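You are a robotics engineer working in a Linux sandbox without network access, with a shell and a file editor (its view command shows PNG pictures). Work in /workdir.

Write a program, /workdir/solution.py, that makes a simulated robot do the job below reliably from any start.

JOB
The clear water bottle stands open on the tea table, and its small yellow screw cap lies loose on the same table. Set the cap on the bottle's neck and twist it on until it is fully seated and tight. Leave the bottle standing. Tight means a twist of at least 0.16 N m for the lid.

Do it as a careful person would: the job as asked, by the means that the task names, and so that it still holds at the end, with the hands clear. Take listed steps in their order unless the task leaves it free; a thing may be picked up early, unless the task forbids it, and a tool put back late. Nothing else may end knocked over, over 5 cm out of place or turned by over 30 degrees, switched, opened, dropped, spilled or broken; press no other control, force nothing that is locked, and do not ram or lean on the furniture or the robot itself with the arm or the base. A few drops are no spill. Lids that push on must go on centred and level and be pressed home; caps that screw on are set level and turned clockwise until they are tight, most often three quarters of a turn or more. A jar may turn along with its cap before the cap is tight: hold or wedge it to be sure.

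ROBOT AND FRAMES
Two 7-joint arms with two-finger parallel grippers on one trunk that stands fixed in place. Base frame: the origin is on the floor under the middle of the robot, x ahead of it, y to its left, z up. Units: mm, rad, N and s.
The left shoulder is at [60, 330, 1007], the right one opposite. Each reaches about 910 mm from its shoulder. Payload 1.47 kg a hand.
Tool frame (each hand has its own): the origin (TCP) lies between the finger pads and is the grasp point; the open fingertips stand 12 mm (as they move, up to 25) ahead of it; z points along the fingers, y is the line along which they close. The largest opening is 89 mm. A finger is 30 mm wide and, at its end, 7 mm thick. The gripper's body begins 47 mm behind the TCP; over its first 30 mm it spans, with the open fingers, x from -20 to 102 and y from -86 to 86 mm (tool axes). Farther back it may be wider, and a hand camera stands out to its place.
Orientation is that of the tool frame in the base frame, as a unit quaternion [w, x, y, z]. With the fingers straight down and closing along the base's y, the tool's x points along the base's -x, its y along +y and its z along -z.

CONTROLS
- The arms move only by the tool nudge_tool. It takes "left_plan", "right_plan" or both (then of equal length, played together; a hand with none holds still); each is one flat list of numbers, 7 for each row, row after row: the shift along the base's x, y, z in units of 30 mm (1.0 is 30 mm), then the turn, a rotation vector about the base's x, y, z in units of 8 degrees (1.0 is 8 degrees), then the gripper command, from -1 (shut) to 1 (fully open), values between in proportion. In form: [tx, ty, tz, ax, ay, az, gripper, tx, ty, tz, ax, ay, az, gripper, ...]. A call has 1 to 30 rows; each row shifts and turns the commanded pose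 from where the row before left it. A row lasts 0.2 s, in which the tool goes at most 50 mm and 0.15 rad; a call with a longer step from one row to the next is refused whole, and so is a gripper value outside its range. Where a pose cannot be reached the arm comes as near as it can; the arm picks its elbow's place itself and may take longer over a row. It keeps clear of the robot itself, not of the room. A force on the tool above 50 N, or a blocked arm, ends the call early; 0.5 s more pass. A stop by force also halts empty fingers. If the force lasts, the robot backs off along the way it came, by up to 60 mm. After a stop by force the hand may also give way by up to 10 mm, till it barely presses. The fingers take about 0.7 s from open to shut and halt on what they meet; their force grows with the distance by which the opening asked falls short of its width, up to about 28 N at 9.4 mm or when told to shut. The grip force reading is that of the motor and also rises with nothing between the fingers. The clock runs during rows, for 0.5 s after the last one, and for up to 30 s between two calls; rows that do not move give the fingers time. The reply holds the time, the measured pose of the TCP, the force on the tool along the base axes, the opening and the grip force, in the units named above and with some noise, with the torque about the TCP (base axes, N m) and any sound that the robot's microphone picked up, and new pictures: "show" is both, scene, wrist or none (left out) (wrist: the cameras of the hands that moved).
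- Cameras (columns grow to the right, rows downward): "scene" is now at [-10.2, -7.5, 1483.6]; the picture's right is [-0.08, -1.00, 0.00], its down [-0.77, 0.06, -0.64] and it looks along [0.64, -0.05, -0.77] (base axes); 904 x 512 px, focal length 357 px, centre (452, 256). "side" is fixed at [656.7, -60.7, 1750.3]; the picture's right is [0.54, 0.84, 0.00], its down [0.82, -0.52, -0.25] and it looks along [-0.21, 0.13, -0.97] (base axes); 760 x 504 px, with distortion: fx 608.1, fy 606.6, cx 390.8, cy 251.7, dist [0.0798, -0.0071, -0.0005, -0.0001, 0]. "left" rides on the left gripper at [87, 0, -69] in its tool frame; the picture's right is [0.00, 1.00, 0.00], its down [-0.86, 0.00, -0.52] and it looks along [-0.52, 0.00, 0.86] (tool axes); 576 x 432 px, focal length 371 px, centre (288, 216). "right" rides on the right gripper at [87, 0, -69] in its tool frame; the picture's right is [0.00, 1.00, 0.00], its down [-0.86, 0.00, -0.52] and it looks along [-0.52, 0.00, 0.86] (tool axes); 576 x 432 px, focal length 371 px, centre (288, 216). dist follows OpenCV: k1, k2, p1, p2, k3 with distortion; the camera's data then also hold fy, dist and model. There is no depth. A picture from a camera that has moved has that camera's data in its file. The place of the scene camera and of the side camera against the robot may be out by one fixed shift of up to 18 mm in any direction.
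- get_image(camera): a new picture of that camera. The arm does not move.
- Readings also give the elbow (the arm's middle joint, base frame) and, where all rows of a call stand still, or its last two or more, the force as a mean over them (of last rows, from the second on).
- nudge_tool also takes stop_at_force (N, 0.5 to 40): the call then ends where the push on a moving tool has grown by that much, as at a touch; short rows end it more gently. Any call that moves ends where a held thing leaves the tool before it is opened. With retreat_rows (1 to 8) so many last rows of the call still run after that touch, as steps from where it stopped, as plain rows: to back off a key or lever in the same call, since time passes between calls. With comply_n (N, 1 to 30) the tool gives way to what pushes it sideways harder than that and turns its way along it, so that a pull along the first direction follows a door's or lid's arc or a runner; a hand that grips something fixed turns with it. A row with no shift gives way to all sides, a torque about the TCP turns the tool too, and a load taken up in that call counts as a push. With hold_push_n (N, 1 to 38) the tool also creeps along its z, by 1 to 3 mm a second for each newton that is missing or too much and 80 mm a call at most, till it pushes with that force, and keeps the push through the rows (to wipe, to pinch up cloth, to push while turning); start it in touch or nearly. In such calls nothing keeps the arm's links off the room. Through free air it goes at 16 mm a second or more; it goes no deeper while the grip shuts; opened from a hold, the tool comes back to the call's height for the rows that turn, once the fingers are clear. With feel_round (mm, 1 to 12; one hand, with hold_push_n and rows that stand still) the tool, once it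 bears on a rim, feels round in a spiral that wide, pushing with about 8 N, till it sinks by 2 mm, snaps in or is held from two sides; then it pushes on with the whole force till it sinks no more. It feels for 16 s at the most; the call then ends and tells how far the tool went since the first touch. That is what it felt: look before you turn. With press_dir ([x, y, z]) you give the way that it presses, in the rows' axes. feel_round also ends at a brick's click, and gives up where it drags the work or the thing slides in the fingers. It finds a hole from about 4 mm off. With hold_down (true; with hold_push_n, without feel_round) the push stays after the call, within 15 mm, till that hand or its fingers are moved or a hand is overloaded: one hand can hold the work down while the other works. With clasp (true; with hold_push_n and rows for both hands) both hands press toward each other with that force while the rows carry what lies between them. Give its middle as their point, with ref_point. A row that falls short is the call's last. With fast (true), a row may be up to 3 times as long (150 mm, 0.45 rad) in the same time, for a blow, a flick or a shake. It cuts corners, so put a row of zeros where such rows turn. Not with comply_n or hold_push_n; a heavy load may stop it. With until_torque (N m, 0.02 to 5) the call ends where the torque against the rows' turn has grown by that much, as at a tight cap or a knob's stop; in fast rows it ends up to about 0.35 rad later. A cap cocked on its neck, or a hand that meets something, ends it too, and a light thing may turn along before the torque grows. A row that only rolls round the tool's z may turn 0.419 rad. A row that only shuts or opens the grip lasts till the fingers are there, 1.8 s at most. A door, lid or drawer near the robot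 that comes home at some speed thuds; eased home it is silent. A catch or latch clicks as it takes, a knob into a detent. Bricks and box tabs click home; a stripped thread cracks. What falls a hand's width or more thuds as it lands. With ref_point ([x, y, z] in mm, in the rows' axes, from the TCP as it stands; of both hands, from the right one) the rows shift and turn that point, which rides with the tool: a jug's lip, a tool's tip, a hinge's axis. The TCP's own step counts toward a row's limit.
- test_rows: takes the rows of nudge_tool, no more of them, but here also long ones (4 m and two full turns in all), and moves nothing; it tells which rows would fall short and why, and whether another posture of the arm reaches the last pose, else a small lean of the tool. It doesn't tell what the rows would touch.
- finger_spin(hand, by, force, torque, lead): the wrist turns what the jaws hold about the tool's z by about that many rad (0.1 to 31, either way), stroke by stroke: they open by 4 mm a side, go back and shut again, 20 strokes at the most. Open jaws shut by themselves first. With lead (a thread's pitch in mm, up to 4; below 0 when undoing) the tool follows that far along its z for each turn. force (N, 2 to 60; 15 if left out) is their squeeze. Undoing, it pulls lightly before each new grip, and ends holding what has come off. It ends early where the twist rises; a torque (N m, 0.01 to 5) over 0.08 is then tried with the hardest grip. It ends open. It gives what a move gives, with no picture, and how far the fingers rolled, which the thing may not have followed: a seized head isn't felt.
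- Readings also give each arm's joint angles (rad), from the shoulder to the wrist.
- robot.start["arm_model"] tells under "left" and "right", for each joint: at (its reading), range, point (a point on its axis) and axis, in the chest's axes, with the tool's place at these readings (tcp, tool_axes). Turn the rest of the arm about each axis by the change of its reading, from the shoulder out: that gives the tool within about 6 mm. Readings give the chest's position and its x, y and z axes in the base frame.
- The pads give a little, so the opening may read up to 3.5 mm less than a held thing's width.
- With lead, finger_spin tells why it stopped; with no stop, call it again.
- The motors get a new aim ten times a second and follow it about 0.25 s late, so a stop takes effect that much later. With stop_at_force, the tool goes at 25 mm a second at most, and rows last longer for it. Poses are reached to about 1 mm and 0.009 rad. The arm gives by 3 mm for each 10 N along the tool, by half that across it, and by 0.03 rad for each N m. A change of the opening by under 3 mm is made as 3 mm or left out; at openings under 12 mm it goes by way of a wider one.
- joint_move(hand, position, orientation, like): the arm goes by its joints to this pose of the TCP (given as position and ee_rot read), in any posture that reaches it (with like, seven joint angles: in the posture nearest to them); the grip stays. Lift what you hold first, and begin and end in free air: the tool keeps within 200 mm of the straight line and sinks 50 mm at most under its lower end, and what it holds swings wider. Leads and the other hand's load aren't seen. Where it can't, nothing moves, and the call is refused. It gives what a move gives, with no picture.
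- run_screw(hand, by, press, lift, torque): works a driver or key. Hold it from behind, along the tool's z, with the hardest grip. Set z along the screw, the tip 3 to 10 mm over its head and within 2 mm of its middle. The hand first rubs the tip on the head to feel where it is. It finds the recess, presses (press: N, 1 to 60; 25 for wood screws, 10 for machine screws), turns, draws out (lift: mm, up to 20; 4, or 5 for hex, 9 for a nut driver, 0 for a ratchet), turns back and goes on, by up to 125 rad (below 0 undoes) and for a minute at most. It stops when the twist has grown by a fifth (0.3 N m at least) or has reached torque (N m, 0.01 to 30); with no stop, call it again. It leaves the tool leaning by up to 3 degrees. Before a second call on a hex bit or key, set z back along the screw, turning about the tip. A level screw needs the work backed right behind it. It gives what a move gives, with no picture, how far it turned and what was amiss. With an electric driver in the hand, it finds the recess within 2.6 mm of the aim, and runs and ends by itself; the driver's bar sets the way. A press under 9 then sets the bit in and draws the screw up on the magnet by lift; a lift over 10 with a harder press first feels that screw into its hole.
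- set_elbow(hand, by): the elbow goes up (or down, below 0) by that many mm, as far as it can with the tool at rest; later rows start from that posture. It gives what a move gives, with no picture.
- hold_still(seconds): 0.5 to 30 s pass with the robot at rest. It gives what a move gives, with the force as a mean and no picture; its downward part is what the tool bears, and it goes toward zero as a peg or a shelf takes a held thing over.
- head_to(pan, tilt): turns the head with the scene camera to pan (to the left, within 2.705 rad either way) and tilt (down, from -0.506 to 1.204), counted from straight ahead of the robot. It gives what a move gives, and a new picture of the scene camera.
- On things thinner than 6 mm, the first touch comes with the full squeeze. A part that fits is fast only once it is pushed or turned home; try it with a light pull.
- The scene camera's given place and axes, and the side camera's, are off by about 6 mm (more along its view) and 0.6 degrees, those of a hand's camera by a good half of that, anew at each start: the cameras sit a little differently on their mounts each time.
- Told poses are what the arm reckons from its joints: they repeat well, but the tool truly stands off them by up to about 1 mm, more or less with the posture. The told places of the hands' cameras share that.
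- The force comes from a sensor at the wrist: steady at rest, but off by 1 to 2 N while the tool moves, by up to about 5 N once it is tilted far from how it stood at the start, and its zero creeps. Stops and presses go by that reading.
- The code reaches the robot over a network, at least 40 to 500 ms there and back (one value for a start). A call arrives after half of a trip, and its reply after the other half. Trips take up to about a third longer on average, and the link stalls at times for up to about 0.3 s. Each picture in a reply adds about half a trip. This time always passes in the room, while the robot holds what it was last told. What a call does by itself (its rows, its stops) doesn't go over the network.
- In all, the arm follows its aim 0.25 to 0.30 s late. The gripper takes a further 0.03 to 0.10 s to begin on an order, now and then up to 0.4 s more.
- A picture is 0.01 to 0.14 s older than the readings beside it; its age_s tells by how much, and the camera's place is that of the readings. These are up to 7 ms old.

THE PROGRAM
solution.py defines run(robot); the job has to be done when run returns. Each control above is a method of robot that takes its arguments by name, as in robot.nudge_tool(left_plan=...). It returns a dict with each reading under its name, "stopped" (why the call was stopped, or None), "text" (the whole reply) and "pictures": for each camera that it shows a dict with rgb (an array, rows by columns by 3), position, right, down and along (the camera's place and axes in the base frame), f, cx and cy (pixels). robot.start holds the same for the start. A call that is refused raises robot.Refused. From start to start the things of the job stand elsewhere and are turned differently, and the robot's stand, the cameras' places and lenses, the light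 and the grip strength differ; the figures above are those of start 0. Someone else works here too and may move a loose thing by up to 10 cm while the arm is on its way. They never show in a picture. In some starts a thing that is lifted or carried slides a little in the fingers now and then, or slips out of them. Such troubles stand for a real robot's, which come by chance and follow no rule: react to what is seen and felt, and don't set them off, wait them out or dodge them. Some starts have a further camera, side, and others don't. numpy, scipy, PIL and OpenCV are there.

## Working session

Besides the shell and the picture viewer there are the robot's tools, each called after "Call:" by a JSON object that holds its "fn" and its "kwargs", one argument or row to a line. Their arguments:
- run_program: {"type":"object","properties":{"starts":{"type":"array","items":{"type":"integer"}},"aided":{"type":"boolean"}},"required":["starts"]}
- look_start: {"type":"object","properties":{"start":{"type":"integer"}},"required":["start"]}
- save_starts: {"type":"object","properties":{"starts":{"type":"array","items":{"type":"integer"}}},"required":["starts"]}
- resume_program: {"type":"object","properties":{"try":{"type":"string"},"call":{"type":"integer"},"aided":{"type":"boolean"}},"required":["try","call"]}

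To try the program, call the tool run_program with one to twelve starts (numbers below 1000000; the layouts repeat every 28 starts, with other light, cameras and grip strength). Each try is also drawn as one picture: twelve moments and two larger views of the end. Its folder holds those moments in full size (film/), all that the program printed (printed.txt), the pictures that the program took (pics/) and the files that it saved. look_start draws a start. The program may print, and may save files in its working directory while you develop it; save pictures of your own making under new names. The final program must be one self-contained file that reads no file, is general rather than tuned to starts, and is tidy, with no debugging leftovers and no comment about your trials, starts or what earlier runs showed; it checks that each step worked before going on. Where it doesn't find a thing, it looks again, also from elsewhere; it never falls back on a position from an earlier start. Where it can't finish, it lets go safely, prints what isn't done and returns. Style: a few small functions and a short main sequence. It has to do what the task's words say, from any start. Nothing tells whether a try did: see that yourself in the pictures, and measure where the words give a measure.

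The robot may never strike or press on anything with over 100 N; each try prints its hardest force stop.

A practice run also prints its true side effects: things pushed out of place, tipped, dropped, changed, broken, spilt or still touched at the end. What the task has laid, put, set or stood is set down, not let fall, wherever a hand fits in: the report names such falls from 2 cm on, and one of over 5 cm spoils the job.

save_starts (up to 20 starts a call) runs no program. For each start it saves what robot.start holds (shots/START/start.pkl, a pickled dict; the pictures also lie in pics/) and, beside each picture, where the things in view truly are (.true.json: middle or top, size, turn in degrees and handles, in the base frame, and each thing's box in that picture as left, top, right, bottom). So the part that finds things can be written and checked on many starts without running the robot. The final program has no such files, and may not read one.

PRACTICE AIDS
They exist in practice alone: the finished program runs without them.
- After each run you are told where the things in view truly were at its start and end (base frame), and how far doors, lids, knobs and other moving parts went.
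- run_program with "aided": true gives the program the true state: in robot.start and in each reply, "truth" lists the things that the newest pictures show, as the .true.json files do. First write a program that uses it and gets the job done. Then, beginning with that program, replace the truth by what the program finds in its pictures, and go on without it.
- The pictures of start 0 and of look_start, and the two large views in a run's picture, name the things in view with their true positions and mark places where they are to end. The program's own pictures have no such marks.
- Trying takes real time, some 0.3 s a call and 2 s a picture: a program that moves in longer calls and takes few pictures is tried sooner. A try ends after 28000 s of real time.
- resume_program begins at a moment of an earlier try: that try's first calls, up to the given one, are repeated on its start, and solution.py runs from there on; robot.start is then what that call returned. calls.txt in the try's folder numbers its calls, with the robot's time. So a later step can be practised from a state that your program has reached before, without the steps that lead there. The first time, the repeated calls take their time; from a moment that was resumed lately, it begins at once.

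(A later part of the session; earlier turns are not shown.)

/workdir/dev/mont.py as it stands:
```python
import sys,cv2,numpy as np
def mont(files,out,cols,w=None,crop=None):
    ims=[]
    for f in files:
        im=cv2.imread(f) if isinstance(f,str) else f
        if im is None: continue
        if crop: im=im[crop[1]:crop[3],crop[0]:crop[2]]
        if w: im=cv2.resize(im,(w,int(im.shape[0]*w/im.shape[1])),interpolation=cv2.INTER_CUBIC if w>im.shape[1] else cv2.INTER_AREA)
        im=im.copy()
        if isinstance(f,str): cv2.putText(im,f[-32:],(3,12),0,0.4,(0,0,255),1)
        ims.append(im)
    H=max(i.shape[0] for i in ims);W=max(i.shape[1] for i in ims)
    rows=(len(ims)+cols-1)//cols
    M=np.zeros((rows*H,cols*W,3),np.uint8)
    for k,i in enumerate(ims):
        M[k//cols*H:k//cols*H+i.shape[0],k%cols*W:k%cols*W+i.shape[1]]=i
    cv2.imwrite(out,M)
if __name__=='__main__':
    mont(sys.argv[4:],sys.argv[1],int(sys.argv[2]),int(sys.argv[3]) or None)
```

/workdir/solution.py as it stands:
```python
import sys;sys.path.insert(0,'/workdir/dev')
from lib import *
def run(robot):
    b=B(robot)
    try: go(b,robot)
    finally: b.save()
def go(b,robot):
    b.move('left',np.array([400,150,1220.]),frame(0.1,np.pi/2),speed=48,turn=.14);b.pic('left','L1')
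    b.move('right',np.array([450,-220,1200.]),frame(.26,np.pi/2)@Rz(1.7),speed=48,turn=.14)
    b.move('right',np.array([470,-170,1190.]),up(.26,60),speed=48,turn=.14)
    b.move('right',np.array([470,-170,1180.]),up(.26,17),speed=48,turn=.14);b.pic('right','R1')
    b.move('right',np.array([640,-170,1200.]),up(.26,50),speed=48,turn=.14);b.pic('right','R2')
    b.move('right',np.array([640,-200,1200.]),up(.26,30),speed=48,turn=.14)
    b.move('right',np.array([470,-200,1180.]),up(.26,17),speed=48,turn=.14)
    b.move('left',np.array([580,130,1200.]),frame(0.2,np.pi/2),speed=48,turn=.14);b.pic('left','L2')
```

Call:
{"fn": "run_program", "kwargs": {
  "starts": [1,2,3,4,5,6,7,8,9,10,11,12],
  "aided": true
}}

```text
start 1: the program ran to its end; ended at 19 s after 12 calls; force stops 0; side effects: none; picture: runs/010_start1/film.png
truly, at the start (base frame, mm): water bottle middle [668.0, -29.0, 906.0], turned -39.0 degrees
truly, at the end (base frame, mm): water bottle middle [668.0, -29.0, 906.0], turned -39.0 degrees; lid middle [720.0, 50.0, 806.0], turned 0.0 degrees; kettle lid middle [961.0, 45.0, 1015.0], turned to -0.0 degrees (shut 0.0, open 82.0)
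truly, parts that move: kettle lid turns from 0 (shut) to 82 (open) degrees: -0 at the start, -0 to -0 on the way, -0 at the end
[1] t=1.0 move err=[-0.1  0.3 -0.5] left p=[399.9, 150.3, 1219.5] z=[ 0. -0. -1.] F=[0.1, 0.0, 0.0] T=[0.01, 0.01, 0.01] w=88.8 ff=0.2 q=[1.093, -0.22, -0.489, 1.503, -0.105, 1.833, -2.452] stop=None
   pic 0 left L1 [('water bottle', [668.0, -29.0, 906.0], 0, -39.0)]
[3] t=4.7 move err=[ 0.  -0.1  0. ] right p=[450.0, -220.1, 1200.0] z=[-0.  0. -1.] F=[0.0, -0.1, 0.1] T=[0.01, -0.01, 0.0] w=88.8 ff=0.0 q=[0.855, -0.171, -0.497, 1.522, -0.079, 1.772, -1.353] stop=None
[4] t=7.8 move err=[-0.1  0.6 -0.1] right p=[469.9, -169.4, 1189.9] z=[ 0.48  0.13 -0.87] F=[0.1, -1.0, 1.5] T=[0.08, 0.1, 0.07] w=88.8 ff=0.1 q=[0.588, -0.492, -0.129, 2.061, -0.187, 1.059, 0.251] stop=None
[5] t=10.0 move err=[-1.   0.2 -0.6] right p=[469.0, -169.8, 1179.4] z=[ 0.93  0.24 -0.29] F=[1.6, -0.9, 2.5] T=[-0.06, 0.39, 0.18] w=88.8 ff=0.1 q=[0.129, -0.766, 0.124, 2.735, -0.52, -0.124, 0.581] stop=None
   pic 1 right R1 [('water bottle', [668.0, -29.0, 906.0], 0, -39.0)]
[7] t=12.6 move err=[ 0.2 -0.1 -0.5] right p=[640.2, -170.1, 1199.5] z=[ 0.62  0.17 -0.77] F=[0.2, -1.0, 1.8] T=[0.06, 0.16, 0.1] w=88.8 ff=0.1 q=[0.681, -0.058, -0.396, 1.737, -0.045, 0.766, 0.04] stop=None
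   pic 2 right R2 [('water bottle', [668.0, -29.0, 906.0], 0, -39.0)]
[9] t=14.7 move err=[0.2 0.1 1.3] right p=[640.2, -199.9, 1201.3] z=[ 0.84  0.22 -0.49] F=[0.9, -0.4, 2.1] T=[-0.05, 0.31, 0.09] w=88.8 ff=0.0 q=[0.628, -0.211, -0.398, 2.121, -0.148, 0.164, 0.063] stop=None
[10] t=16.5 move err=[ 0.1  0.2 -0.3] right p=[470.1, -199.8, 1179.7] z=[ 0.92  0.25 -0.29] F=[1.4, -0.7, 2.6] T=[-0.07, 0.4, 0.16] w=88.8 ff=0.0 q=[0.215, -0.792, 0.003, 2.775, -0.377, -0.122, 0.365] stop=None
[11] t=18.5 move err=[-5.4  1.4  2.3] left p=[574.6, 131.4, 1202.3] z=[ 0.01  0.   -1.  ] F=[-0.2, -0.3, 0.8] T=[0.02, -0.04, 0.01] w=88.8 ff=0.4 q=[0.496, 0.684, -0.536, 0.361, 0.384, 2.129, -2.674] stop=None
     left hand out of reach, approached as far as the arm can: row 4 (row 4: the arm is stretched; short by 6.0 mm and 0.0 rad)
   pic 3 left L2 [('water bottle', [668.0, -29.0, 906.0], 0, -39.0), ('lid', [720.0, 50.0, 806.0], 0, 0.0)]

start 2: the program ran to its end; ended at 18 s after 12 calls; force stops 0; side effects: none; picture: runs/010_start2/film.png
truly, at the start (base frame, mm): water bottle middle [625.0, 63.0, 906.0], turned 88.0 degrees
truly, at the end (base frame, mm): water bottle middle [625.0, 63.0, 906.0], turned 88.0 degrees; kettle lid middle [911.0, -5.0, 1015.0], turned to -0.0 degrees (shut 0.0, open 82.0); lid middle [670.0, 0.0, 806.0], turned 0.0 degrees; mug middle [730.0, -320.0, 847.0], turned -90.0 degrees
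truly, parts that move: kettle lid turns from 0 (shut) to 82 (open) degrees: -0 at the start, -0 to -0 on the way, -0 at the end; kettle switch turns from 0 (shut) to 14 (open) degrees: 0 at the start, 0 to 0 on the way, 0 at the end
[1] t=1.1 move err=[0.4 0.4 0.3] left p=[400.4, 150.4, 1220.3] z=[-0.  0. -1.] F=[0.1, 0.2, 0.2] T=[-0.02, 0.0, 0.0] w=88.8 ff=0.0 q=[1.072, -0.211, -0.475, 1.492, -0.098, 1.84, -2.459] stop=None
   pic 0 left L1 [('water bottle', [625.0, 63.0, 906.0], 0, 88.0)]
[3] t=4.6 move err=[-0.3 -0.5  1. ] right p=[449.7, -220.5, 1201.0] z=[ 0. -0. -1.] F=[0.2, -0.3, 0.1] T=[0.03, 0.05, 0.0] w=88.8 ff=0.1 q=[0.871, -0.176, -0.508, 1.524, -0.089, 1.772, -1.347] stop=None
[4] t=7.6 move err=[-0.7  0.6 -0.8] right p=[469.3, -169.4, 1189.2] z=[ 0.49  0.13 -0.86] F=[-0.1, -0.1, -0.3] T=[0.02, -0.03, 0.0] w=88.8 ff=0.1 q=[0.599, -0.499, -0.136, 2.07, -0.194, 1.052, 0.257] stop=None
[5] t=9.6 move err=[-0.2 -0.8  0.3] right p=[469.8, -170.8, 1180.3] z=[ 0.92  0.24 -0.3 ] F=[0.0, 0.1, -0.5] T=[0.04, -0.05, -0.04] w=88.8 ff=0.0 q=[0.141, -0.761, 0.099, 2.724, -0.578, -0.115, 0.621] stop=None
   pic 1 right R1 [('water bottle', [625.0, 63.0, 906.0], 0, 88.0)]
[7] t=11.9 move err=[0.5 1.1 0. ] right p=[640.5, -168.9, 1200.0] z=[ 0.62  0.17 -0.77] F=[0.4, 0.1, 0.1] T=[0.0, 0.07, -0.02] w=88.8 ff=0.0 q=[0.689, -0.059, -0.405, 1.737, -0.042, 0.763, 0.028] stop=None
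   pic 2 right R2 [('water bottle', [625.0, 63.0, 906.0], 0, 88.0), ('lid', [670.0, 0.0, 806.0], 0, 0.0)]
[9] t=13.7 move err=[-1.   0.4 -0.5] right p=[639.0, -199.6, 1199.5] z=[ 0.84  0.21 -0.5 ] F=[0.1, 0.2, 0.2] T=[0.02, 0.03, -0.05] w=88.8 ff=0.2 q=[0.623, -0.213, -0.393, 2.124, -0.175, 0.168, 0.093] stop=None
[10] t=15.5 move err=[ 1.1 -0.7  0.1] right p=[471.1, -200.7, 1180.1] z=[ 0.92  0.25 -0.29] F=[0.5, 0.2, 0.0] T=[0.02, 0.03, -0.05] w=88.8 ff=0.1 q=[0.215, -0.787, -0.007, 2.772, -0.401, -0.127, 0.379] stop=None
[11] t=17.6 move err=[-3.7  1.1 -0.3] left p=[576.3, 131.1, 1199.7] z=[ 0. -0. -1.] F=[-0.2, 0.0, 0.0] T=[0.0, -0.03, 0.01] w=88.8 ff=0.1 q=[0.48, 0.689, -0.497, 0.356, 0.367, 2.126, -2.665] stop=None
     left hand out of reach, approached as far as the arm can: row 4 (row 4: the arm is stretched; short by 4.0 mm and 0.0 rad)
   pic 3 left L2 [('water bottle', [625.0, 63.0, 906.0], 0, 88.0), ('lid', [670.0, 0.0, 806.0], 0, 0.0)]

start 3: the program ran to its end; ended at 17 s after 12 calls; force stops 0; side effects: none; picture: runs/010_start3/film.png
truly, at the start (base frame, mm): water bottle middle [754.0, -188.0, 906.0], turned 39.0 degrees
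truly, at the end (base frame, mm): water bottle middle [754.0, -188.0, 906.0], turned 39.0 degrees; kettle lid middle [911.0, -5.0, 1015.0], turned to -0.0 degrees (shut 0.0, open 82.0); lid middle [670.0, 0.0, 806.0], turned 0.0 degrees; mug middle [730.0, -320.0, 847.0], turned -90.0 degrees
truly, parts that move: kettle lid turns from 0 (shut) to 82 (open) degrees: -0 at the start, -0 to -0 on the way, -0 at the end; kettle switch turns from 0 (shut) to 14 (open) degrees: 0 at the start, 0 to 0 on the way, 0 at the end
[1] t=1.1 move err=[-0.3  0.5 -0.6] left p=[399.7, 150.5, 1219.4] z=[ 0. -0. -1.] F=[-0.1, -0.1, -0.5] T=[0.01, -0.02, 0.01] w=88.8 ff=0.0 q=[0.515, -0.19, -0.024, 1.506, -0.003, 1.824, -2.552] stop=None
   pic 0 left L1 [('water bottle', [754.0, -188.0, 906.0], 0, 39.0)]
[3] t=4.4 move err=[ 0.5 -0.4  0.3] right p=[450.5, -220.4, 1200.3] z=[ 0.  0. -1.] F=[0.1, 0.1, 0.4] T=[-0.03, 0.01, 0.0] w=88.8 ff=0.2 q=[0.848, -0.169, -0.49, 1.522, -0.082, 1.772, -1.353] stop=None
[4] t=7.5 move err=[0.5 1.4 0. ] right p=[470.5, -168.6, 1190.0] z=[ 0.48  0.12 -0.87] F=[0.1, 0.8, 0.2] T=[-0.04, -0.02, -0.07] w=88.8 ff=0.1 q=[0.581, -0.489, -0.122, 2.059, -0.185, 1.059, 0.246] stop=None
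[5] t=9.5 move err=[-0.6 -0.1  0.8] right p=[469.4, -170.1, 1180.8] z=[ 0.92  0.25 -0.29] F=[-0.3, -0.7, -0.1] T=[0.16, -0.11, 0.02] w=88.8 ff=0.0 q=[0.138, -0.761, 0.108, 2.731, -0.541, -0.131, 0.595] stop=None
   pic 1 right R1 [('water bottle', [754.0, -188.0, 906.0], 0, 39.0)]
[7] t=11.5 move err=[ 0.5  0.  -1.7] right p=[640.5, -170.0, 1198.3] z=[ 0.62  0.16 -0.77] F=[-0.5, 0.2, 0.7] T=[0.03, -0.05, -0.06] w=88.8 ff=0.0 q=[0.66, -0.059, -0.375, 1.744, -0.049, 0.757, 0.04] stop=None
   pic 2 right R2 [('water bottle', [754.0, -188.0, 906.0], 0, 39.0), ('lid', [670.0, 0.0, 806.0], 0, 0.0)]
[9] t=13.2 move err=[-1.2 -0.2  0.7] right p=[638.8, -200.2, 1200.7] z=[ 0.84  0.23 -0.5 ] F=[-0.2, 0.9, -0.2] T=[0.05, -0.11, -0.15] w=88.8 ff=0.1 q=[0.616, -0.215, -0.386, 2.124, -0.127, 0.169, 0.047] stop=None
[10] t=14.9 move err=[ 0.3 -0.1  0.1] right p=[470.3, -200.1, 1180.1] z=[ 0.93  0.24 -0.29] F=[0.1, 0.4, 0.3] T=[0.09, -0.05, -0.11] w=88.8 ff=0.1 q=[0.199, -0.792, 0.021, 2.777, -0.361, -0.127, 0.361] stop=None
[11] t=16.6 move err=[-5.2  0.8  1.7] left p=[574.8, 130.8, 1201.7] z=[ 0. -0. -1.] F=[-0.6, 0.4, 0.5] T=[-0.05, -0.08, 0.0] w=88.8 ff=0.1 q=[0.384, 0.654, -0.059, 0.384, 0.044, 2.101, -2.588] stop=None
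     left hand out of reach, approached as far as the arm can: row 4 (row 4: the arm is stretched; short by 5.0 mm and 0.0 rad)
   pic 3 left L2 [('water bottle', [754.0, -188.0, 906.0], 0, 39.0), ('lid', [670.0, 0.0, 806.0], 0, 0.0)]

start 4: the program ran to its end; ended at 17 s after 12 calls; force stops 0; side effects: none; picture: runs/010_start4/film.png
truly, at the start (base frame, mm): water bottle middle [740.0, -127.0, 906.0], turned 17.0 degrees
truly, at the end (base frame, mm): water bottle middle [740.0, -127.0, 906.0], turned 17.0 degrees; lid middle [720.0, 50.0, 806.0], turned 0.0 degrees; kettle lid middle [961.0, 45.0, 1015.0], turned to -0.0 degrees (shut 0.0, open 82.0)
truly, parts that move: kettle lid turns from 0 (shut) to 82 (open) degrees: -0 at the start, -0 to -0 on the way, -0 at the end
[1] t=1.2 move err=[ 0.1  0.  -0.3] left p=[400.1, 150.0, 1219.7] z=[ 0.  0. -1.] F=[-0.1, 0.1, 0.1] T=[-0.01, 0.0, 0.0] w=88.7 ff=0.0 q=[0.634, -0.188, -0.12, 1.501, -0.024, 1.827, -2.534] stop=None
   pic 0 left L1 [('water bottle', [740.0, -127.0, 906.0], 0, 17.0)]
[3] t=4.5 move err=[-0.1 -0.5 -0.2] right p=[449.9, -220.5, 1199.8] z=[-0. -0. -1.] F=[0.1, 0.2, 0.2] T=[-0.02, 0.0, 0.0] w=88.7 ff=0.1 q=[0.894, -0.173, -0.529, 1.52, -0.089, 1.775, -1.346] stop=None
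[4] t=7.4 move err=[-0.5  0.4 -0.4] right p=[469.5, -169.6, 1189.6] z=[ 0.49  0.13 -0.86] F=[0.0, 0.2, -0.2] T=[-0.01, -0.07, 0.0] w=88.7 ff=0.1 q=[0.616, -0.497, -0.15, 2.063, -0.202, 1.061, 0.26] stop=None
[5] t=9.5 move err=[-0.1  0.1 -0.4] right p=[469.9, -169.9, 1179.6] z=[ 0.92  0.24 -0.29] F=[-0.5, 0.4, -0.4] T=[0.04, -0.22, -0.03] w=88.7 ff=0.0 q=[0.124, -0.759, 0.108, 2.726, -0.606, -0.129, 0.653] stop=None
   pic 1 right R1 [('water bottle', [740.0, -127.0, 906.0], 0, 17.0)]
[7] t=11.6 move err=[0.4 0.2 1. ] right p=[640.4, -169.8, 1201.0] z=[ 0.62  0.17 -0.77] F=[-0.1, 0.2, 0.4] T=[0.0, -0.08, -0.01] w=88.7 ff=0.2 q=[0.703, -0.059, -0.419, 1.735, -0.044, 0.764, 0.038] stop=None
   pic 2 right R2 [('water bottle', [740.0, -127.0, 906.0], 0, 17.0)]
[9] t=13.3 move err=[-0.4 -0.1 -0.3] right p=[639.6, -200.1, 1199.7] z=[ 0.84  0.22 -0.5 ] F=[-0.4, 0.6, -0.3] T=[0.01, -0.19, -0.04] w=88.7 ff=0.1 q=[0.644, -0.215, -0.414, 2.122, -0.173, 0.169, 0.079] stop=None
[10] t=14.9 move err=[ 0.6 -0.3 -1. ] right p=[470.6, -200.3, 1179.0] z=[ 0.92  0.24 -0.29] F=[-0.2, 0.4, -0.8] T=[0.05, -0.25, -0.03] w=88.7 ff=0.1 q=[0.206, -0.789, 0.0, 2.77, -0.421, -0.122, 0.412] stop=None
[11] t=17.1 move err=[-0.7  0.5 -2.4] left p=[579.3, 130.5, 1197.6] z=[ 0. -0. -1.] F=[0.2, -0.2, -0.3] T=[0.03, 0.01, 0.0] w=88.7 ff=0.0 q=[0.377, 0.651, -0.037, 0.405, 0.028, 2.082, -2.581] stop=None
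   pic 3 left L2 [('water bottle', [740.0, -127.0, 906.0], 0, 17.0), ('lid', [720.0, 50.0, 806.0], 0, 0.0)]

start 5: the program ran to its end; ended at 20 s after 12 calls; force stops 0; side effects: none; picture: runs/010_start5/film.png
truly, at the start (base frame, mm): water bottle middle [814.0, -120.0, 906.0], turned -9.0 degrees; lid middle [570.0, 100.0, 806.0], turned 0.0 degrees; mug middle [630.0, -220.0, 847.0], turned -90.0 degrees
truly, at the end (base frame, mm): water bottle middle [814.0, -120.0, 906.0], turned -9.0 degrees; kettle lid middle [811.0, 95.0, 1015.0], turned to -0.0 degrees (shut 0.0, open 82.0); mug middle [630.0, -220.0, 847.0], turned -90.0 degrees; lid middle [570.0, 100.0, 806.0], turned 0.0 degrees; kettle switch middle [713.0, 43.0, 838.0], turned to 0.0 degrees (shut 0.0, open 14.0); kettle middle [810.0, 67.0, 914.0], turned -90.0 degrees; mug middle [710.0, -350.0, 847.0], turned -90.0 degrees
truly, parts that move: kettle lid turns from 0 (shut) to 82 (open) degrees: -0 at the start, -0 to -0 on the way, -0 at the end; kettle switch turns from 0 (shut) to 14 (open) degrees: 0 at the start, 0 to 0 on the way, 0 at the end
[1] t=1.2 move err=[-0.2  0.2 -0.4] left p=[399.8, 150.2, 1219.6] z=[ 0. -0. -1.] F=[0.0, 0.2, -0.2] T=[-0.03, -0.01, 0.0] w=88.9 ff=0.0 q=[0.986, -0.213, -0.405, 1.506, -0.084, 1.827, -2.477] stop=None
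   pic 0 left L1 [('water bottle', [814.0, -120.0, 906.0], 0, -9.0), ('lid', [570.0, 100.0, 806.0], 0, 0.0)]
[3] t=4.5 move err=[ 0.7 -0.4 -0.5] right p=[450.7, -220.4, 1199.5] z=[-0. -0. -1.] F=[-0.3, -0.1, 0.3] T=[0.01, -0.06, 0.01] w=88.9 ff=0.0 q=[0.892, -0.173, -0.529, 1.522, -0.087, 1.773, -1.344] stop=None
[4] t=7.5 move err=[ 0.3 -0.2 -0.8] right p=[470.3, -170.2, 1189.2] z=[ 0.48  0.13 -0.87] F=[1.0, -0.5, 0.0] T=[0.07, 0.12, 0.03] w=88.9 ff=0.1 q=[0.621, -0.496, -0.155, 2.061, -0.202, 1.061, 0.258] stop=None
[5] t=9.7 move err=[-1.   0.4  0. ] right p=[469.0, -169.6, 1180.0] z=[ 0.93  0.24 -0.29] F=[2.7, -1.3, 0.6] T=[0.06, 0.19, 0.23] w=88.9 ff=0.1 q=[0.122, -0.764, 0.12, 2.73, -0.569, -0.126, 0.623] stop=None
   pic 1 right R1 [('water bottle', [814.0, -120.0, 906.0], 0, -9.0), ('lid', [570.0, 100.0, 806.0], 0, 0.0)]
[7] t=11.9 move err=[ 1.  -0.2  1.3] right p=[641.0, -170.2, 1201.3] z=[ 0.62  0.17 -0.76] F=[1.5, -0.9, 1.1] T=[0.09, 0.23, 0.08] w=88.9 ff=0.0 q=[0.717, -0.061, -0.433, 1.738, -0.042, 0.759, 0.03] stop=None
   pic 2 right R2 [('water bottle', [814.0, -120.0, 906.0], 0, -9.0), ('lid', [570.0, 100.0, 806.0], 0, 0.0)]
[9] t=13.7 move err=[-0.9  0.4 -0.8] right p=[639.1, -199.6, 1199.2] z=[ 0.84  0.22 -0.5 ] F=[2.3, -1.5, 0.1] T=[0.13, 0.19, 0.23] w=88.9 ff=0.2 q=[0.656, -0.215, -0.424, 2.121, -0.171, 0.175, 0.087] stop=None
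[10] t=15.4 move err=[ 0.   0.2 -0.1] right p=[470.0, -199.8, 1179.9] z=[ 0.93  0.25 -0.29] F=[2.8, -1.8, 0.6] T=[0.09, 0.22, 0.3] w=88.9 ff=0.1 q=[0.195, -0.791, 0.002, 2.773, -0.447, -0.134, 0.422] stop=None
[11] t=19.0 move err=[-0.7  1.8 -2.1] left p=[579.3, 131.8, 1197.9] z=[ 0. -0. -1.] F=[0.9, 0.2, -0.4] T=[-0.02, 0.12, 0.01] w=88.9 ff=0.0 q=[0.169, 0.689, 0.759, 0.414, -0.536, 2.114, -2.435] stop=None
   pic 3 left L2 [('water bottle', [814.0, -120.0, 906.0], 0, -9.0), ('lid', [570.0, 100.0, 806.0], 0, 0.0)]

start 6: the program ran to its end; ended at 15 s after 12 calls; force stops 0; side effects: none; picture: runs/010_start6/film.png
truly, at the start (base frame, mm): water bottle middle [723.0, 121.0, 906.0], turned 105.0 degrees
truly, at the end (base frame, mm): water bottle middle [723.0, 121.0, 906.0], turned 105.0 degrees; kettle lid middle [911.0, 45.0, 1015.0], turned to -0.0 degrees (shut 0.0, open 82.0); lid middle [670.0, 50.0, 806.0], turned 0.0 degrees; mug middle [730.0, -270.0, 847.0], turned -90.0 degrees
truly, parts that move: kettle lid turns from 0 (shut) to 82 (open) degrees: -0 at the start, -0 to -0 on the way, -0 at the end; kettle switch turns from 0 (shut) to 14 (open) degrees: 0 at the start, 0 to 0 on the way, 0 at the end
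[1] t=1.3 move err=[ 0.4  0.1 -0.3] left p=[400.4, 150.1, 1219.7] z=[ 0.  0. -1.] F=[-0.1, 0.1, 0.3] T=[-0.01, -0.02, 0.0] w=88.8 ff=0.0 q=[0.96, -0.204, -0.384, 1.501, -0.08, 1.831, -2.482] stop=None
   pic 0 left L1 [('water bottle', [723.0, 121.0, 906.0], 0, 105.0)]
[3] t=4.2 move err=[-0.1  0.   0.5] right p=[449.9, -220.0, 1200.5] z=[-0.  0. -1.] F=[0.2, 0.1, 0.1] T=[-0.02, 0.05, -0.01] w=88.8 ff=0.0 q=[0.442, -0.148, -0.147, 1.52, -0.019, 1.77, -1.405] stop=None
[4] t=7.1 move err=[ 0.  -1.1 -0.4] right p=[470.0, -171.1, 1189.6] z=[ 0.48  0.13 -0.87] F=[0.4, 0.1, 1.1] T=[-0.03, 0.14, 0.0] w=88.8 ff=0.1 q=[0.216, -0.497, 0.134, 2.07, 0.023, 1.042, 0.082] stop=None
[5] t=8.9 move err=[-0.3  0.4 -0.2] right p=[469.7, -169.6, 1179.8] z=[ 0.92  0.24 -0.29] F=[0.9, -0.5, 2.8] T=[-0.08, 0.43, 0.1] w=88.8 ff=0.1 q=[0.14, -0.768, 0.234, 2.761, 0.003, -0.136, 0.169] stop=None
   pic 1 right R1 [('water bottle', [723.0, 121.0, 906.0], 0, 105.0)]
[7] t=10.7 move err=[ 0.8 -0.6 -1.2] right p=[640.8, -170.6, 1198.8] z=[ 0.62  0.16 -0.77] F=[0.4, 0.0, 1.1] T=[-0.03, 0.16, 0.0] w=88.8 ff=0.0 q=[0.182, -0.052, 0.086, 1.735, -0.003, 0.766, 0.01] stop=None
   pic 2 right R2 [('water bottle', [723.0, 121.0, 906.0], 0, 105.0), ('lid', [670.0, 50.0, 806.0], 0, 0.0)]
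[9] t=12.0 move err=[-0.5  1.5  0.8] right p=[639.5, -198.5, 1200.8] z=[ 0.84  0.23 -0.5 ] F=[0.5, 0.0, 1.8] T=[-0.06, 0.27, 0.03] w=88.8 ff=0.1 q=[0.222, -0.195, 0.01, 2.121, 0.175, 0.169, -0.187] stop=None
[10] t=13.4 move err=[ 0.1 -0.9 -0.1] right p=[470.1, -200.9, 1179.9] z=[ 0.93  0.24 -0.29] F=[1.1, -0.5, 2.3] T=[-0.08, 0.38, 0.11] w=88.8 ff=0.1 q=[0.211, -0.796, 0.152, 2.787, 0.223, -0.131, -0.103] stop=None
[11] t=14.9 move err=[-4.7  1.7  0.9] left p=[575.3, 131.7, 1200.9] z=[ 0.  0. -1.] F=[-0.2, 0.0, 0.6] T=[0.01, -0.01, 0.0] w=88.8 ff=0.1 q=[0.476, 0.674, -0.447, 0.377, 0.319, 2.117, -2.656] stop=None
     left hand out of reach, approached as far as the arm can: row 4 (row 4: the arm is stretched; short by 5.0 mm and 0.0 rad)
   pic 3 left L2 [('water bottle', [723.0, 121.0, 906.0], 0, 105.0), ('lid', [670.0, 50.0, 806.0], 0, 0.0)]

start 7: the program ran to its end; ended at 18 s after 12 calls; force stops 0; side effects: none; picture: runs/010_start7/film.png
truly, at the start (base frame, mm): water bottle middle [628.0, -177.0, 906.0], turned -145.0 degrees
truly, at the end (base frame, mm): water bottle middle [628.0, -177.0, 906.0], turned -145.0 degrees; kettle lid middle [911.0, 95.0, 1015.0], turned to -0.0 degrees (shut 0.0, open 82.0); lid middle [670.0, 100.0, 806.0], turned 0.0 degrees; mug middle [730.0, -220.0, 847.0], turned -90.0 degrees; kettle switch middle [813.0, 43.0, 838.0], turned to 0.0 degrees (shut 0.0, open 14.0)
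truly, parts that move: kettle lid turns from 0 (shut) to 82 (open) degrees: -0 at the start, -0 to -0 on the way, -0 at the end; kettle switch turns from 0 (shut) to 14 (open) degrees: 0 at the start, 0 to 0 on the way, 0 at the end
[1] t=0.9 move err=[ 0.1 -0.2  0.2] left p=[400.1, 149.8, 1220.2] z=[ 0.  0. -1.] F=[0.0, 0.0, 0.2] T=[0.0, 0.0, 0.0] w=88.9 ff=0.1 q=[0.672, -0.188, -0.152, 1.497, -0.03, 1.829, -2.531] stop=None
   pic 0 left L1 [('water bottle', [628.0, -177.0, 906.0], 0, -145.0)]
[3] t=4.2 move err=[ 0.7  0.  -0.2] right p=[450.7, -220.0, 1199.8] z=[-0. -0. -1.] F=[0.6, 0.5, 0.6] T=[-0.06, 0.08, -0.02] w=88.9 ff=0.1 q=[1.018, -0.187, -0.627, 1.52, -0.11, 1.775, -1.326] stop=None
[4] t=7.1 move err=[ 0.  -1.2 -0.5] right p=[470.0, -171.2, 1189.5] z=[ 0.49  0.12 -0.86] F=[-2.0, -1.5, 0.1] T=[0.19, -0.25, 0.06] w=88.9 ff=0.1 q=[0.707, -0.506, -0.216, 2.063, -0.255, 1.07, 0.298] stop=None
[5] t=8.9 move err=[-0.1  0.3  0. ] right p=[469.9, -169.7, 1180.0] z=[ 0.92  0.24 -0.3 ] F=[-3.7, -2.2, -0.2] T=[0.09, -0.19, 0.14] w=88.9 ff=0.2 q=[0.145, -0.754, 0.068, 2.704, -0.749, -0.108, 0.768] stop=None
   pic 1 right R1 [('water bottle', [628.0, -177.0, 906.0], 0, -145.0)]
[7] t=10.9 move err=[-0.1  0.5 -0.2] right p=[639.9, -169.5, 1199.8] z=[ 0.62  0.17 -0.77] F=[-2.8, -1.6, 0.5] T=[0.15, -0.3, 0.06] w=88.9 ff=0.0 q=[0.826, -0.066, -0.536, 1.742, -0.059, 0.759, 0.045] stop=None
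   pic 2 right R2 [('water bottle', [628.0, -177.0, 906.0], 0, -145.0)]
[9] t=12.7 move err=[-0.7 -0.4  0.2] right p=[639.3, -200.4, 1200.2] z=[ 0.84  0.22 -0.5 ] F=[-3.6, -1.8, 0.2] T=[0.12, -0.22, 0.11] w=88.9 ff=0.0 q=[0.738, -0.225, -0.506, 2.119, -0.251, 0.175, 0.148] stop=None
[10] t=14.3 move err=[ 0.4 -0.1 -0.1] right p=[470.4, -200.1, 1179.9] z=[ 0.93  0.24 -0.29] F=[-3.8, -1.9, -0.1] T=[0.08, -0.17, 0.1] w=88.9 ff=0.0 q=[0.202, -0.785, -0.031, 2.758, -0.578, -0.124, 0.529] stop=None
[11] t=17.5 move err=[-1.8  0.1 -1.6] left p=[578.2, 130.1, 1198.4] z=[ 0. -0. -1.] F=[-0.3, -0.2, -0.1] T=[0.02, -0.04, 0.0] w=88.9 ff=0.2 q=[0.232, 0.689, 0.579, 0.372, -0.422, 2.119, -2.464] stop=None
   pic 3 left L2 [('water bottle', [628.0, -177.0, 906.0], 0, -145.0), ('lid', [670.0, 100.0, 806.0], 0, 0.0)]

start 8: the program ran to its end; ended at 18 s after 12 calls; force stops 0; side effects: none; picture: runs/010_start8/film.png
truly, at the start (base frame, mm): water bottle middle [729.0, -60.0, 906.0], turned 92.0 degrees
truly, at the end (base frame, mm): water bottle middle [729.0, -60.0, 906.0], turned 92.0 degrees; lid middle [720.0, 50.0, 806.0], turned 0.0 degrees; kettle lid middle [961.0, 45.0, 1015.0], turned to -0.0 degrees (shut 0.0, open 82.0)
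truly, parts that move: kettle lid turns from 0 (shut) to 82 (open) degrees: -0 at the start, -0 to -0 on the way, -0 at the end
[1] t=1.1 move err=[-0.5  0.  -0.3] left p=[399.5, 150.0, 1219.7] z=[ 0. -0. -1.] F=[0.3, -0.5, 0.5] T=[0.07, 0.02, 0.0] w=88.8 ff=0.1 q=[0.874, -0.202, -0.314, 1.504, -0.065, 1.826, -2.491] stop=None
   pic 0 left L1 [('water bottle', [729.0, -60.0, 906.0], 0, 92.0)]
[3] t=4.3 move err=[-0.9 -0.4 -0.3] right p=[449.1, -220.4, 1199.7] z=[-0.  0. -1.] F=[0.3, 0.3, 0.0] T=[-0.04, 0.04, 0.0] w=88.8 ff=0.0 q=[0.737, -0.171, -0.396, 1.532, -0.063, 1.766, -1.365] stop=None
[4] t=7.2 move err=[0.7 0.1 0. ] right p=[470.7, -169.9, 1190.0] z=[ 0.48  0.13 -0.87] F=[0.1, 0.3, 0.1] T=[-0.05, 0.01, -0.02] w=88.8 ff=0.0 q=[0.499, -0.483, -0.068, 2.054, -0.134, 1.061, 0.206] stop=None
[5] t=9.2 move err=[-1.4  0.4 -0.2] right p=[468.6, -169.6, 1179.8] z=[ 0.92  0.25 -0.29] F=[-0.3, -0.1, 0.0] T=[0.01, -0.02, 0.0] w=88.8 ff=0.1 q=[0.133, -0.766, 0.145, 2.751, -0.387, -0.143, 0.473] stop=None
   pic 1 right R1 [('water bottle', [729.0, -60.0, 906.0], 0, 92.0)]
[7] t=11.9 move err=[ 1.2 -0.3  0.1] right p=[641.2, -170.3, 1200.1] z=[ 0.62  0.16 -0.77] F=[-0.1, 0.4, -0.2] T=[-0.04, -0.03, -0.05] w=88.8 ff=0.1 q=[0.522, -0.052, -0.244, 1.733, -0.033, 0.766, 0.031] stop=None
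   pic 2 right R2 [('water bottle', [729.0, -60.0, 906.0], 0, 92.0)]
[9] t=14.3 move err=[0.3 0.8 0.3] right p=[640.3, -199.2, 1200.3] z=[ 0.84  0.22 -0.5 ] F=[-0.2, 0.1, 0.1] T=[-0.01, -0.01, -0.04] w=88.8 ff=0.1 q=[0.51, -0.201, -0.278, 2.119, -0.038, 0.171, -0.019] stop=None
[10] t=15.9 move err=[-0.3 -0.1 -1.4] right p=[469.7, -200.1, 1178.6] z=[ 0.93  0.24 -0.29] F=[-0.2, 0.1, -0.2] T=[-0.01, -0.02, -0.04] w=88.8 ff=0.0 q=[0.199, -0.796, 0.056, 2.791, -0.209, -0.138, 0.237] stop=None
[11] t=17.5 move err=[-6.9  0.9  2.4] left p=[573.1, 130.9, 1202.4] z=[-0.  0. -1.] F=[0.3, -0.1, 0.8] T=[0.02, 0.07, 0.0] w=88.8 ff=0.1 q=[0.468, 0.665, -0.391, 0.379, 0.278, 2.117, -2.649] stop=None
     left hand out of reach, approached as far as the arm can: row 4 (row 4: the arm is stretched; short by 7.0 mm and 0.0 rad)
   pic 3 left L2 [('water bottle', [729.0, -60.0, 906.0], 0, 92.0), ('lid', [720.0, 50.0, 806.0], 0, 0.0)]

start 9: the program ran to its end; ended at 18 s after 12 calls; force stops 0; side effects: none; picture: runs/010_start9/film.png
truly, at the start (base frame, mm): water bottle middle [667.0, -79.0, 906.0], turned 54.0 degrees
truly, at the end (base frame, mm): water bottle middle [667.0, -79.0, 906.0], turned 54.0 degrees; kettle lid middle [911.0, 45.0, 1015.0], turned to -0.0 degrees (shut 0.0, open 82.0); lid middle [670.0, 50.0, 806.0], turned 0.0 degrees; mug middle [730.0, -270.0, 847.0], turned -90.0 degrees
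truly, parts that move: kettle lid turns from 0 (shut) to 82 (open) degrees: -0 at the start, -0 to -0 on the way, -0 at the end; kettle switch turns from 0 (shut) to 14 (open) degrees: 0 at the start, 0 to 0 on the way, 0 at the end
[1] t=1.2 move err=[ 0.  -0.6 -0.3] left p=[400.0, 149.4, 1219.7] z=[ 0. -0. -1.] F=[-0.1, -0.2, -0.3] T=[0.01, -0.02, 0.0] w=88.8 ff=0.1 q=[0.801, -0.197, -0.258, 1.503, -0.049, 1.826, -2.506] stop=None
   pic 0 left L1 [('water bottle', [667.0, -79.0, 906.0], 0, 54.0)]
[3] t=4.5 move err=[-0.2 -0.3  0. ] right p=[449.8, -220.3, 1200.0] z=[-0. -0. -1.] F=[-0.1, 0.1, 0.2] T=[0.0, 0.0, 0.0] w=88.8 ff=0.0 q=[0.705, -0.162, -0.37, 1.524, -0.059, 1.77, -1.375] stop=None
[4] t=7.4 move err=[0.1 0.2 0.3] right p=[470.1, -169.8, 1190.3] z=[ 0.48  0.12 -0.87] F=[0.1, 0.1, 0.0] T=[-0.01, -0.01, 0.02] w=88.8 ff=0.1 q=[0.469, -0.489, -0.044, 2.061, -0.126, 1.052, 0.201] stop=None
[5] t=9.3 move err=[-0.3  0.4  0.1] right p=[469.7, -169.6, 1180.1] z=[ 0.92  0.25 -0.29] F=[0.2, 0.1, -0.1] T=[-0.03, -0.03, 0.04] w=88.8 ff=0.1 q=[0.145, -0.764, 0.145, 2.747, -0.349, -0.129, 0.435] stop=None
   pic 1 right R1 [('water bottle', [667.0, -79.0, 906.0], 0, 54.0)]
[7] t=11.4 move err=[ 1.   0.1 -0.2] right p=[641.0, -169.9, 1199.8] z=[ 0.62  0.16 -0.76] F=[0.1, 0.3, -0.2] T=[-0.04, -0.03, 0.01] w=88.8 ff=0.1 q=[0.492, -0.056, -0.215, 1.742, -0.033, 0.756, 0.037] stop=None
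   pic 2 right R2 [('water bottle', [667.0, -79.0, 906.0], 0, 54.0), ('lid', [670.0, 50.0, 806.0], 0, 0.0)]
[9] t=13.0 move err=[-0.5  0.1  1.9] right p=[639.5, -199.9, 1201.9] z=[ 0.84  0.22 -0.5 ] F=[-0.1, -0.2, 0.0] T=[-0.01, -0.06, 0.04] w=88.8 ff=0.0 q=[0.478, -0.204, -0.248, 2.119, -0.03, 0.173, -0.031] stop=None
[10] t=14.5 move err=[-0.5 -0.6 -1.2] right p=[469.5, -200.6, 1178.8] z=[ 0.93  0.24 -0.29] F=[-0.3, 0.1, -0.2] T=[-0.02, -0.07, 0.03] w=88.8 ff=0.0 q=[0.206, -0.798, 0.059, 2.791, -0.169, -0.129, 0.201] stop=None
[11] t=17.9 move err=[-0.5  1.2 -2.2] left p=[579.5, 131.2, 1197.8] z=[ 0. -0. -1.] F=[0.1, -0.1, -0.3] T=[0.03, 0.02, 0.0] w=88.8 ff=0.2 q=[0.237, 0.665, 0.48, 0.41, -0.335, 2.093, -2.487] stop=None
   pic 3 left L2 [('water bottle', [667.0, -79.0, 906.0], 0, 54.0), ('lid', [670.0, 50.0, 806.0], 0, 0.0)]

start 10: the program ran to its end; ended at 18 s after 12 calls; force stops 0; side effects: none; picture: runs/010_start10/film.png
truly, at the start (base frame, mm): water bottle middle [793.0, 22.0, 906.0], turned -98.0 degrees
truly, at the end (base frame, mm): water bottle middle [793.0, 22.0, 906.0], turned -98.0 degrees; lid middle [720.0, 50.0, 806.0], turned 0.0 degrees; kettle lid middle [961.0, 45.0, 1015.0], turned to -0.0 degrees (shut 0.0, open 82.0)
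truly, parts that move: kettle lid turns from 0 (shut) to 82 (open) degrees: -0 at the start, -0 to -0 on the way, -0 at the end
[1] t=1.0 move err=[-0.5  0.3  0. ] left p=[399.5, 150.3, 1220.0] z=[ 0.  0. -1.] F=[-0.2, -0.3, -0.2] T=[0.05, -0.04, 0.0] w=88.8 ff=0.1 q=[1.14, -0.225, -0.524, 1.499, -0.115, 1.836, -2.442] stop=None
   pic 0 left L1 [('water bottle', [793.0, 22.0, 906.0], 0, -98.0)]
[3] t=4.2 move err=[ 0.3 -0.1 -0.8] right p=[450.3, -220.1, 1199.2] z=[-0. -0. -1.] F=[0.1, 0.2, -0.4] T=[-0.04, 0.02, 0.01] w=88.8 ff=0.0 q=[0.908, -0.176, -0.539, 1.524, -0.091, 1.772, -1.346] stop=None
[4] t=7.1 move err=[-0.5  0.8  0.5] right p=[469.5, -169.2, 1190.5] z=[ 0.49  0.13 -0.86] F=[-1.2, 0.4, 0.5] T=[-0.06, -0.1, -0.06] w=88.8 ff=0.2 q=[0.632, -0.499, -0.159, 2.063, -0.213, 1.061, 0.265] stop=None
[5] t=9.1 move err=[ 0.6 -0.5  0. ] right p=[470.6, -170.5, 1180.0] z=[ 0.92  0.24 -0.3 ] F=[-2.3, 1.0, 1.5] T=[-0.07, 0.15, -0.23] w=88.8 ff=0.1 q=[0.138, -0.756, 0.093, 2.717, -0.625, -0.117, 0.668] stop=None
   pic 1 right R1 [('water bottle', [793.0, 22.0, 906.0], 0, -98.0)]
[7] t=11.1 move err=[0.1 0.5 0.2] right p=[640.1, -169.5, 1200.2] z=[ 0.62  0.16 -0.77] F=[-1.2, 0.5, 1.4] T=[-0.11, -0.02, -0.1] w=88.8 ff=0.1 q=[0.712, -0.058, -0.424, 1.735, -0.054, 0.766, 0.051] stop=None
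   pic 2 right R2 [('water bottle', [793.0, 22.0, 906.0], 0, -98.0)]
[9] t=12.7 move err=[ 0.1 -0.3 -0.1] right p=[640.1, -200.3, 1199.9] z=[ 0.84  0.22 -0.49] F=[-2.1, 1.2, 1.8] T=[-0.13, 0.09, -0.23] w=88.8 ff=0.2 q=[0.66, -0.215, -0.429, 2.126, -0.157, 0.157, 0.066] stop=None
[10] t=14.5 move err=[ 0.6  0.2 -1.6] right p=[470.6, -199.8, 1178.4] z=[ 0.92  0.24 -0.29] F=[-1.6, 1.6, 1.3] T=[-0.1, 0.17, -0.31] w=88.8 ff=0.0 q=[0.201, -0.789, 0.007, 2.772, -0.417, -0.12, 0.405] stop=None
[11] t=17.5 move err=[-1.   0.9 -1.4] left p=[579.0, 130.9, 1198.6] z=[ 0. -0. -1.] F=[0.1, 0.1, -0.2] T=[-0.01, 0.01, 0.0] w=88.8 ff=0.1 q=[0.384, 0.667, -0.079, 0.375, 0.059, 2.096, -2.592] stop=None
   pic 3 left L2 [('water bottle', [793.0, 22.0, 906.0], 0, -98.0), ('lid', [720.0, 50.0, 806.0], 0, 0.0)]

start 11: the program ran to its end; ended at 19 s after 12 calls; force stops 0; side effects: none; picture: runs/010_start11/film.png
truly, at the start (base frame, mm): water bottle middle [740.0, -201.0, 906.0], turned 166.0 degrees
truly, at the end (base frame, mm): water bottle middle [740.0, -201.0, 906.0], turned 166.0 degrees; lid middle [720.0, 0.0, 806.0], turned 0.0 degrees; kettle lid middle [961.0, -5.0, 1015.0], turned to -0.0 degrees (shut 0.0, open 82.0)
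truly, parts that move: kettle lid turns from 0 (shut) to 82 (open) degrees: -0 at the start, -0 to -0 on the way, -0 at the end; kettle switch turns from 0 (shut) to 14 (open) degrees: 0 at the start, 0 to 0 on the way, 0 at the end
[1] t=1.3 move err=[-0.2  0.6 -0.6] left p=[399.8, 150.6, 1219.4] z=[ 0.  0. -1.] F=[0.3, 0.0, 0.0] T=[0.0, 0.05, 0.01] w=88.7 ff=0.0 q=[0.648, -0.192, -0.131, 1.504, -0.028, 1.827, -2.529] stop=None
   pic 0 left L1 [('water bottle', [740.0, -201.0, 906.0], 0, 166.0)]
[3] t=4.8 move err=[ 1.1 -0.1 -0.1] right p=[451.1, -220.1, 1199.9] z=[-0. -0. -1.] F=[-0.1, 0.1, -0.4] T=[0.0, -0.03, -0.01] w=88.7 ff=0.1 q=[0.862, -0.168, -0.504, 1.518, -0.082, 1.773, -1.356] stop=None
[4] t=8.0 move err=[-0.4  0.3  0.2] right p=[469.6, -169.7, 1190.2] z=[ 0.48  0.13 -0.87] F=[-0.2, -0.3, 0.1] T=[0.02, -0.03, 0.03] w=88.7 ff=0.1 q=[0.592, -0.494, -0.133, 2.061, -0.187, 1.063, 0.253] stop=None
[5] t=10.1 move err=[ 0.3  0.1 -1. ] right p=[470.3, -169.9, 1179.0] z=[ 0.92  0.25 -0.3 ] F=[0.4, 0.2, 0.1] T=[-0.01, 0.06, 0.01] w=88.7 ff=0.0 q=[0.134, -0.757, 0.11, 2.73, -0.555, -0.127, 0.613] stop=None
   pic 1 right R1 [('water bottle', [740.0, -201.0, 906.0], 0, 166.0)]
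[7] t=12.4 move err=[-0.4  0.2  1.1] right p=[639.6, -169.8, 1201.1] z=[ 0.62  0.17 -0.77] F=[0.0, 0.1, 0.0] T=[-0.02, -0.01, -0.02] w=88.7 ff=0.1 q=[0.668, -0.063, -0.382, 1.74, -0.049, 0.761, 0.037] stop=None
   pic 2 right R2 [('water bottle', [740.0, -201.0, 906.0], 0, 166.0), ('lid', [720.0, 0.0, 806.0], 0, 0.0)]
[9] t=14.4 move err=[-0.7 -0.6 -0.7] right p=[639.3, -200.6, 1199.3] z=[ 0.84  0.23 -0.5 ] F=[0.6, -0.1, 0.3] T=[0.01, 0.07, 0.04] w=88.7 ff=0.2 q=[0.627, -0.215, -0.396, 2.128, -0.127, 0.164, 0.044] stop=None
[10] t=16.3 move err=[-0.2 -0.1  0.2] right p=[469.8, -200.1, 1180.2] z=[ 0.93  0.24 -0.29] F=[0.3, -0.1, 0.2] T=[0.0, 0.06, 0.06] w=88.7 ff=0.1 q=[0.201, -0.794, 0.019, 2.777, -0.368, -0.126, 0.363] stop=None
[11] t=18.7 move err=[-5.   0.8  0.9] left p=[575.0, 130.8, 1200.9] z=[-0.   -0.01 -1.  ] F=[0.4, -0.2, 0.9] T=[0.04, 0.05, 0.01] w=88.7 ff=0.2 q=[0.407, 0.675, -0.171, 0.349, 0.133, 2.119, -2.602] stop=None
     left hand out of reach, approached as far as the arm can: row 4 (row 4: the arm is stretched; short by 5.0 mm and 0.0 rad)
   pic 3 left L2 [('water bottle', [740.0, -201.0, 906.0], 0, 166.0), ('lid', [720.0, 0.0, 806.0], 0, 0.0)]

start 12: the program ran to its end; ended at 17 s after 12 calls; force stops 0; side effects: none; picture: runs/010_start12/film.png
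truly, at the start (base frame, mm): water bottle middle [887.0, -242.0, 906.0], turned 91.0 degrees
truly, at the end (base frame, mm): water bottle middle [887.0, -242.0, 906.0], turned 91.0 degrees; lid middle [720.0, 50.0, 806.0], turned 0.0 degrees; kettle lid middle [961.0, 45.0, 1015.0], turned to -0.0 degrees (shut 0.0, open 82.0)
truly, parts that move: kettle lid turns from 0 (shut) to 82 (open) degrees: -0 at the start, -0 to -0 on the way, -0 at the end
[1] t=1.1 move err=[-0.1 -0.1  0.1] left p=[399.9, 149.9, 1220.1] z=[ 0. -0. -1.] F=[1.1, 0.2, 0.0] T=[-0.04, 0.18, 0.01] w=88.9 ff=0.1 q=[0.667, -0.192, -0.148, 1.504, -0.026, 1.824, -2.529] stop=None
   pic 0 left L1 [('water bottle', [887.0, -242.0, 906.0], 0, 91.0)]
[3] t=3.9 move err=[ 0.1 -0.5  0. ] right p=[450.1, -220.5, 1200.0] z=[ 0.  0. -1.] F=[0.0, 0.0, 0.0] T=[0.01, -0.01, -0.01] w=88.9 ff=0.0 q=[1.342, -0.26, -0.86, 1.522, -0.201, 1.787, -1.246] stop=None
[4] t=6.7 move err=[ 0.3 -0.1  1.3] right p=[470.3, -170.1, 1191.3] z=[ 0.49  0.13 -0.86] F=[0.1, 0.1, 0.0] T=[-0.01, 0.02, 0.0] w=88.9 ff=0.0 q=[0.925, -0.536, -0.367, 2.051, -0.37, 1.1, 0.384] stop=None
[5] t=8.6 move err=[-0.9  0.5 -1.4] right p=[469.1, -169.5, 1178.6] z=[ 0.92  0.25 -0.29] F=[0.3, 0.2, -1.1] T=[0.03, -0.12, -0.02] w=88.9 ff=0.0 q=[0.18, -0.733, -0.01, 2.641, -1.157, -0.087, 1.124] stop=None
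   pic 1 right R1 [('water bottle', [887.0, -242.0, 906.0], 0, 91.0)]
[7] t=10.4 move err=[-0.1  0.1 -0.1] right p=[639.9, -169.9, 1199.9] z=[ 0.62  0.16 -0.77] F=[0.1, 0.6, -0.7] T=[-0.03, -0.06, -0.03] w=88.9 ff=0.1 q=[1.08, -0.079, -0.773, 1.738, -0.11, 0.768, 0.082] stop=None
   pic 2 right R2 [('water bottle', [887.0, -242.0, 906.0], 0, 91.0)]
[9] t=11.9 move err=[0.3 1.  0.3] right p=[640.3, -199.0, 1200.3] z=[ 0.84  0.22 -0.5 ] F=[0.2, 0.4, -0.8] T=[0.0, -0.07, -0.04] w=88.9 ff=0.0 q=[0.942, -0.25, -0.702, 2.103, -0.407, 0.194, 0.257] stop=None
[10] t=13.3 move err=[-0.4 -1.4 -0.3] right p=[469.6, -201.4, 1179.7] z=[ 0.92  0.25 -0.29] F=[0.3, 0.6, -0.8] T=[0.01, -0.07, -0.07] w=88.9 ff=0.1 q=[0.229, -0.773, -0.12, 2.709, -0.955, -0.112, 0.836] stop=None
[11] t=16.5 move err=[-1.2  0.7 -0.7] left p=[578.8, 130.7, 1199.3] z=[ 0.01 -0.   -1.  ] F=[0.8, 0.1, 0.0] T=[-0.01, 0.13, 0.0] w=88.9 ff=0.1 q=[0.209, 0.672, 0.599, 0.412, -0.422, 2.1, -2.468] stop=None
   pic 3 left L2 [('water bottle', [887.0, -242.0, 906.0], 0, 91.0), ('lid', [720.0, 50.0, 806.0], 0, 0.0)]
```

```bash
cd /workdir && sed -i 's/^def run(robot):/def run(robot):\n    import lib;lib.print=lambda *a,**k:None/' solution.py && cat > dev/sv.py <<'EOF'
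import sys,pickle,glob,cv2,numpy as np,json
sys.path.insert(0,'/workdir/dev')
from mont import mont
def load(i):
    d=sorted(glob.glob(f'/workdir/runs/01[0-2]_start{i}/log.pkl'))[-1]
    return {e['tag']:e['pic'] for e in pickle.load(open(d,'rb'))}
def truth(i):
    b=json.load(open(f'/workdir/shots/{i%28}/pics/000_scene.true.json'))['things'][0]['centre']
    return np.array(b[:2]),np.array(CAPS[i%28],float)
CAPS=[(670,50),(720,50),(670,0),(670,0),(720,50),(570,100),(670,50),(670,100),(720,50),(670,50),(720,50),(720,0),(720,50),(720,100),(720,50),(720,100),(750,100),(750,0),(670,100),(780,100),(720,50),(670,50),(720,0),(750,50),(670,0),(670,50),(670,50),(720,0)]
if __name__=='__main__':
    ims=[]
    for i in map(int,sys.argv[1:]):
        L=load(i)
        for t in ('L1','L2','R1','R2'):
            im=L[t]['rgb'][...,::-1].copy();cv2.putText(im,f'{i} {t}',(5,20),0,.7,(0,0,255),2);ims.append(im)
    mont(ims,'/workdir/dev/m.png',4,480)
EOF
python3 dev/sv.py 2 5 7 12
```

```text
(no output)
```

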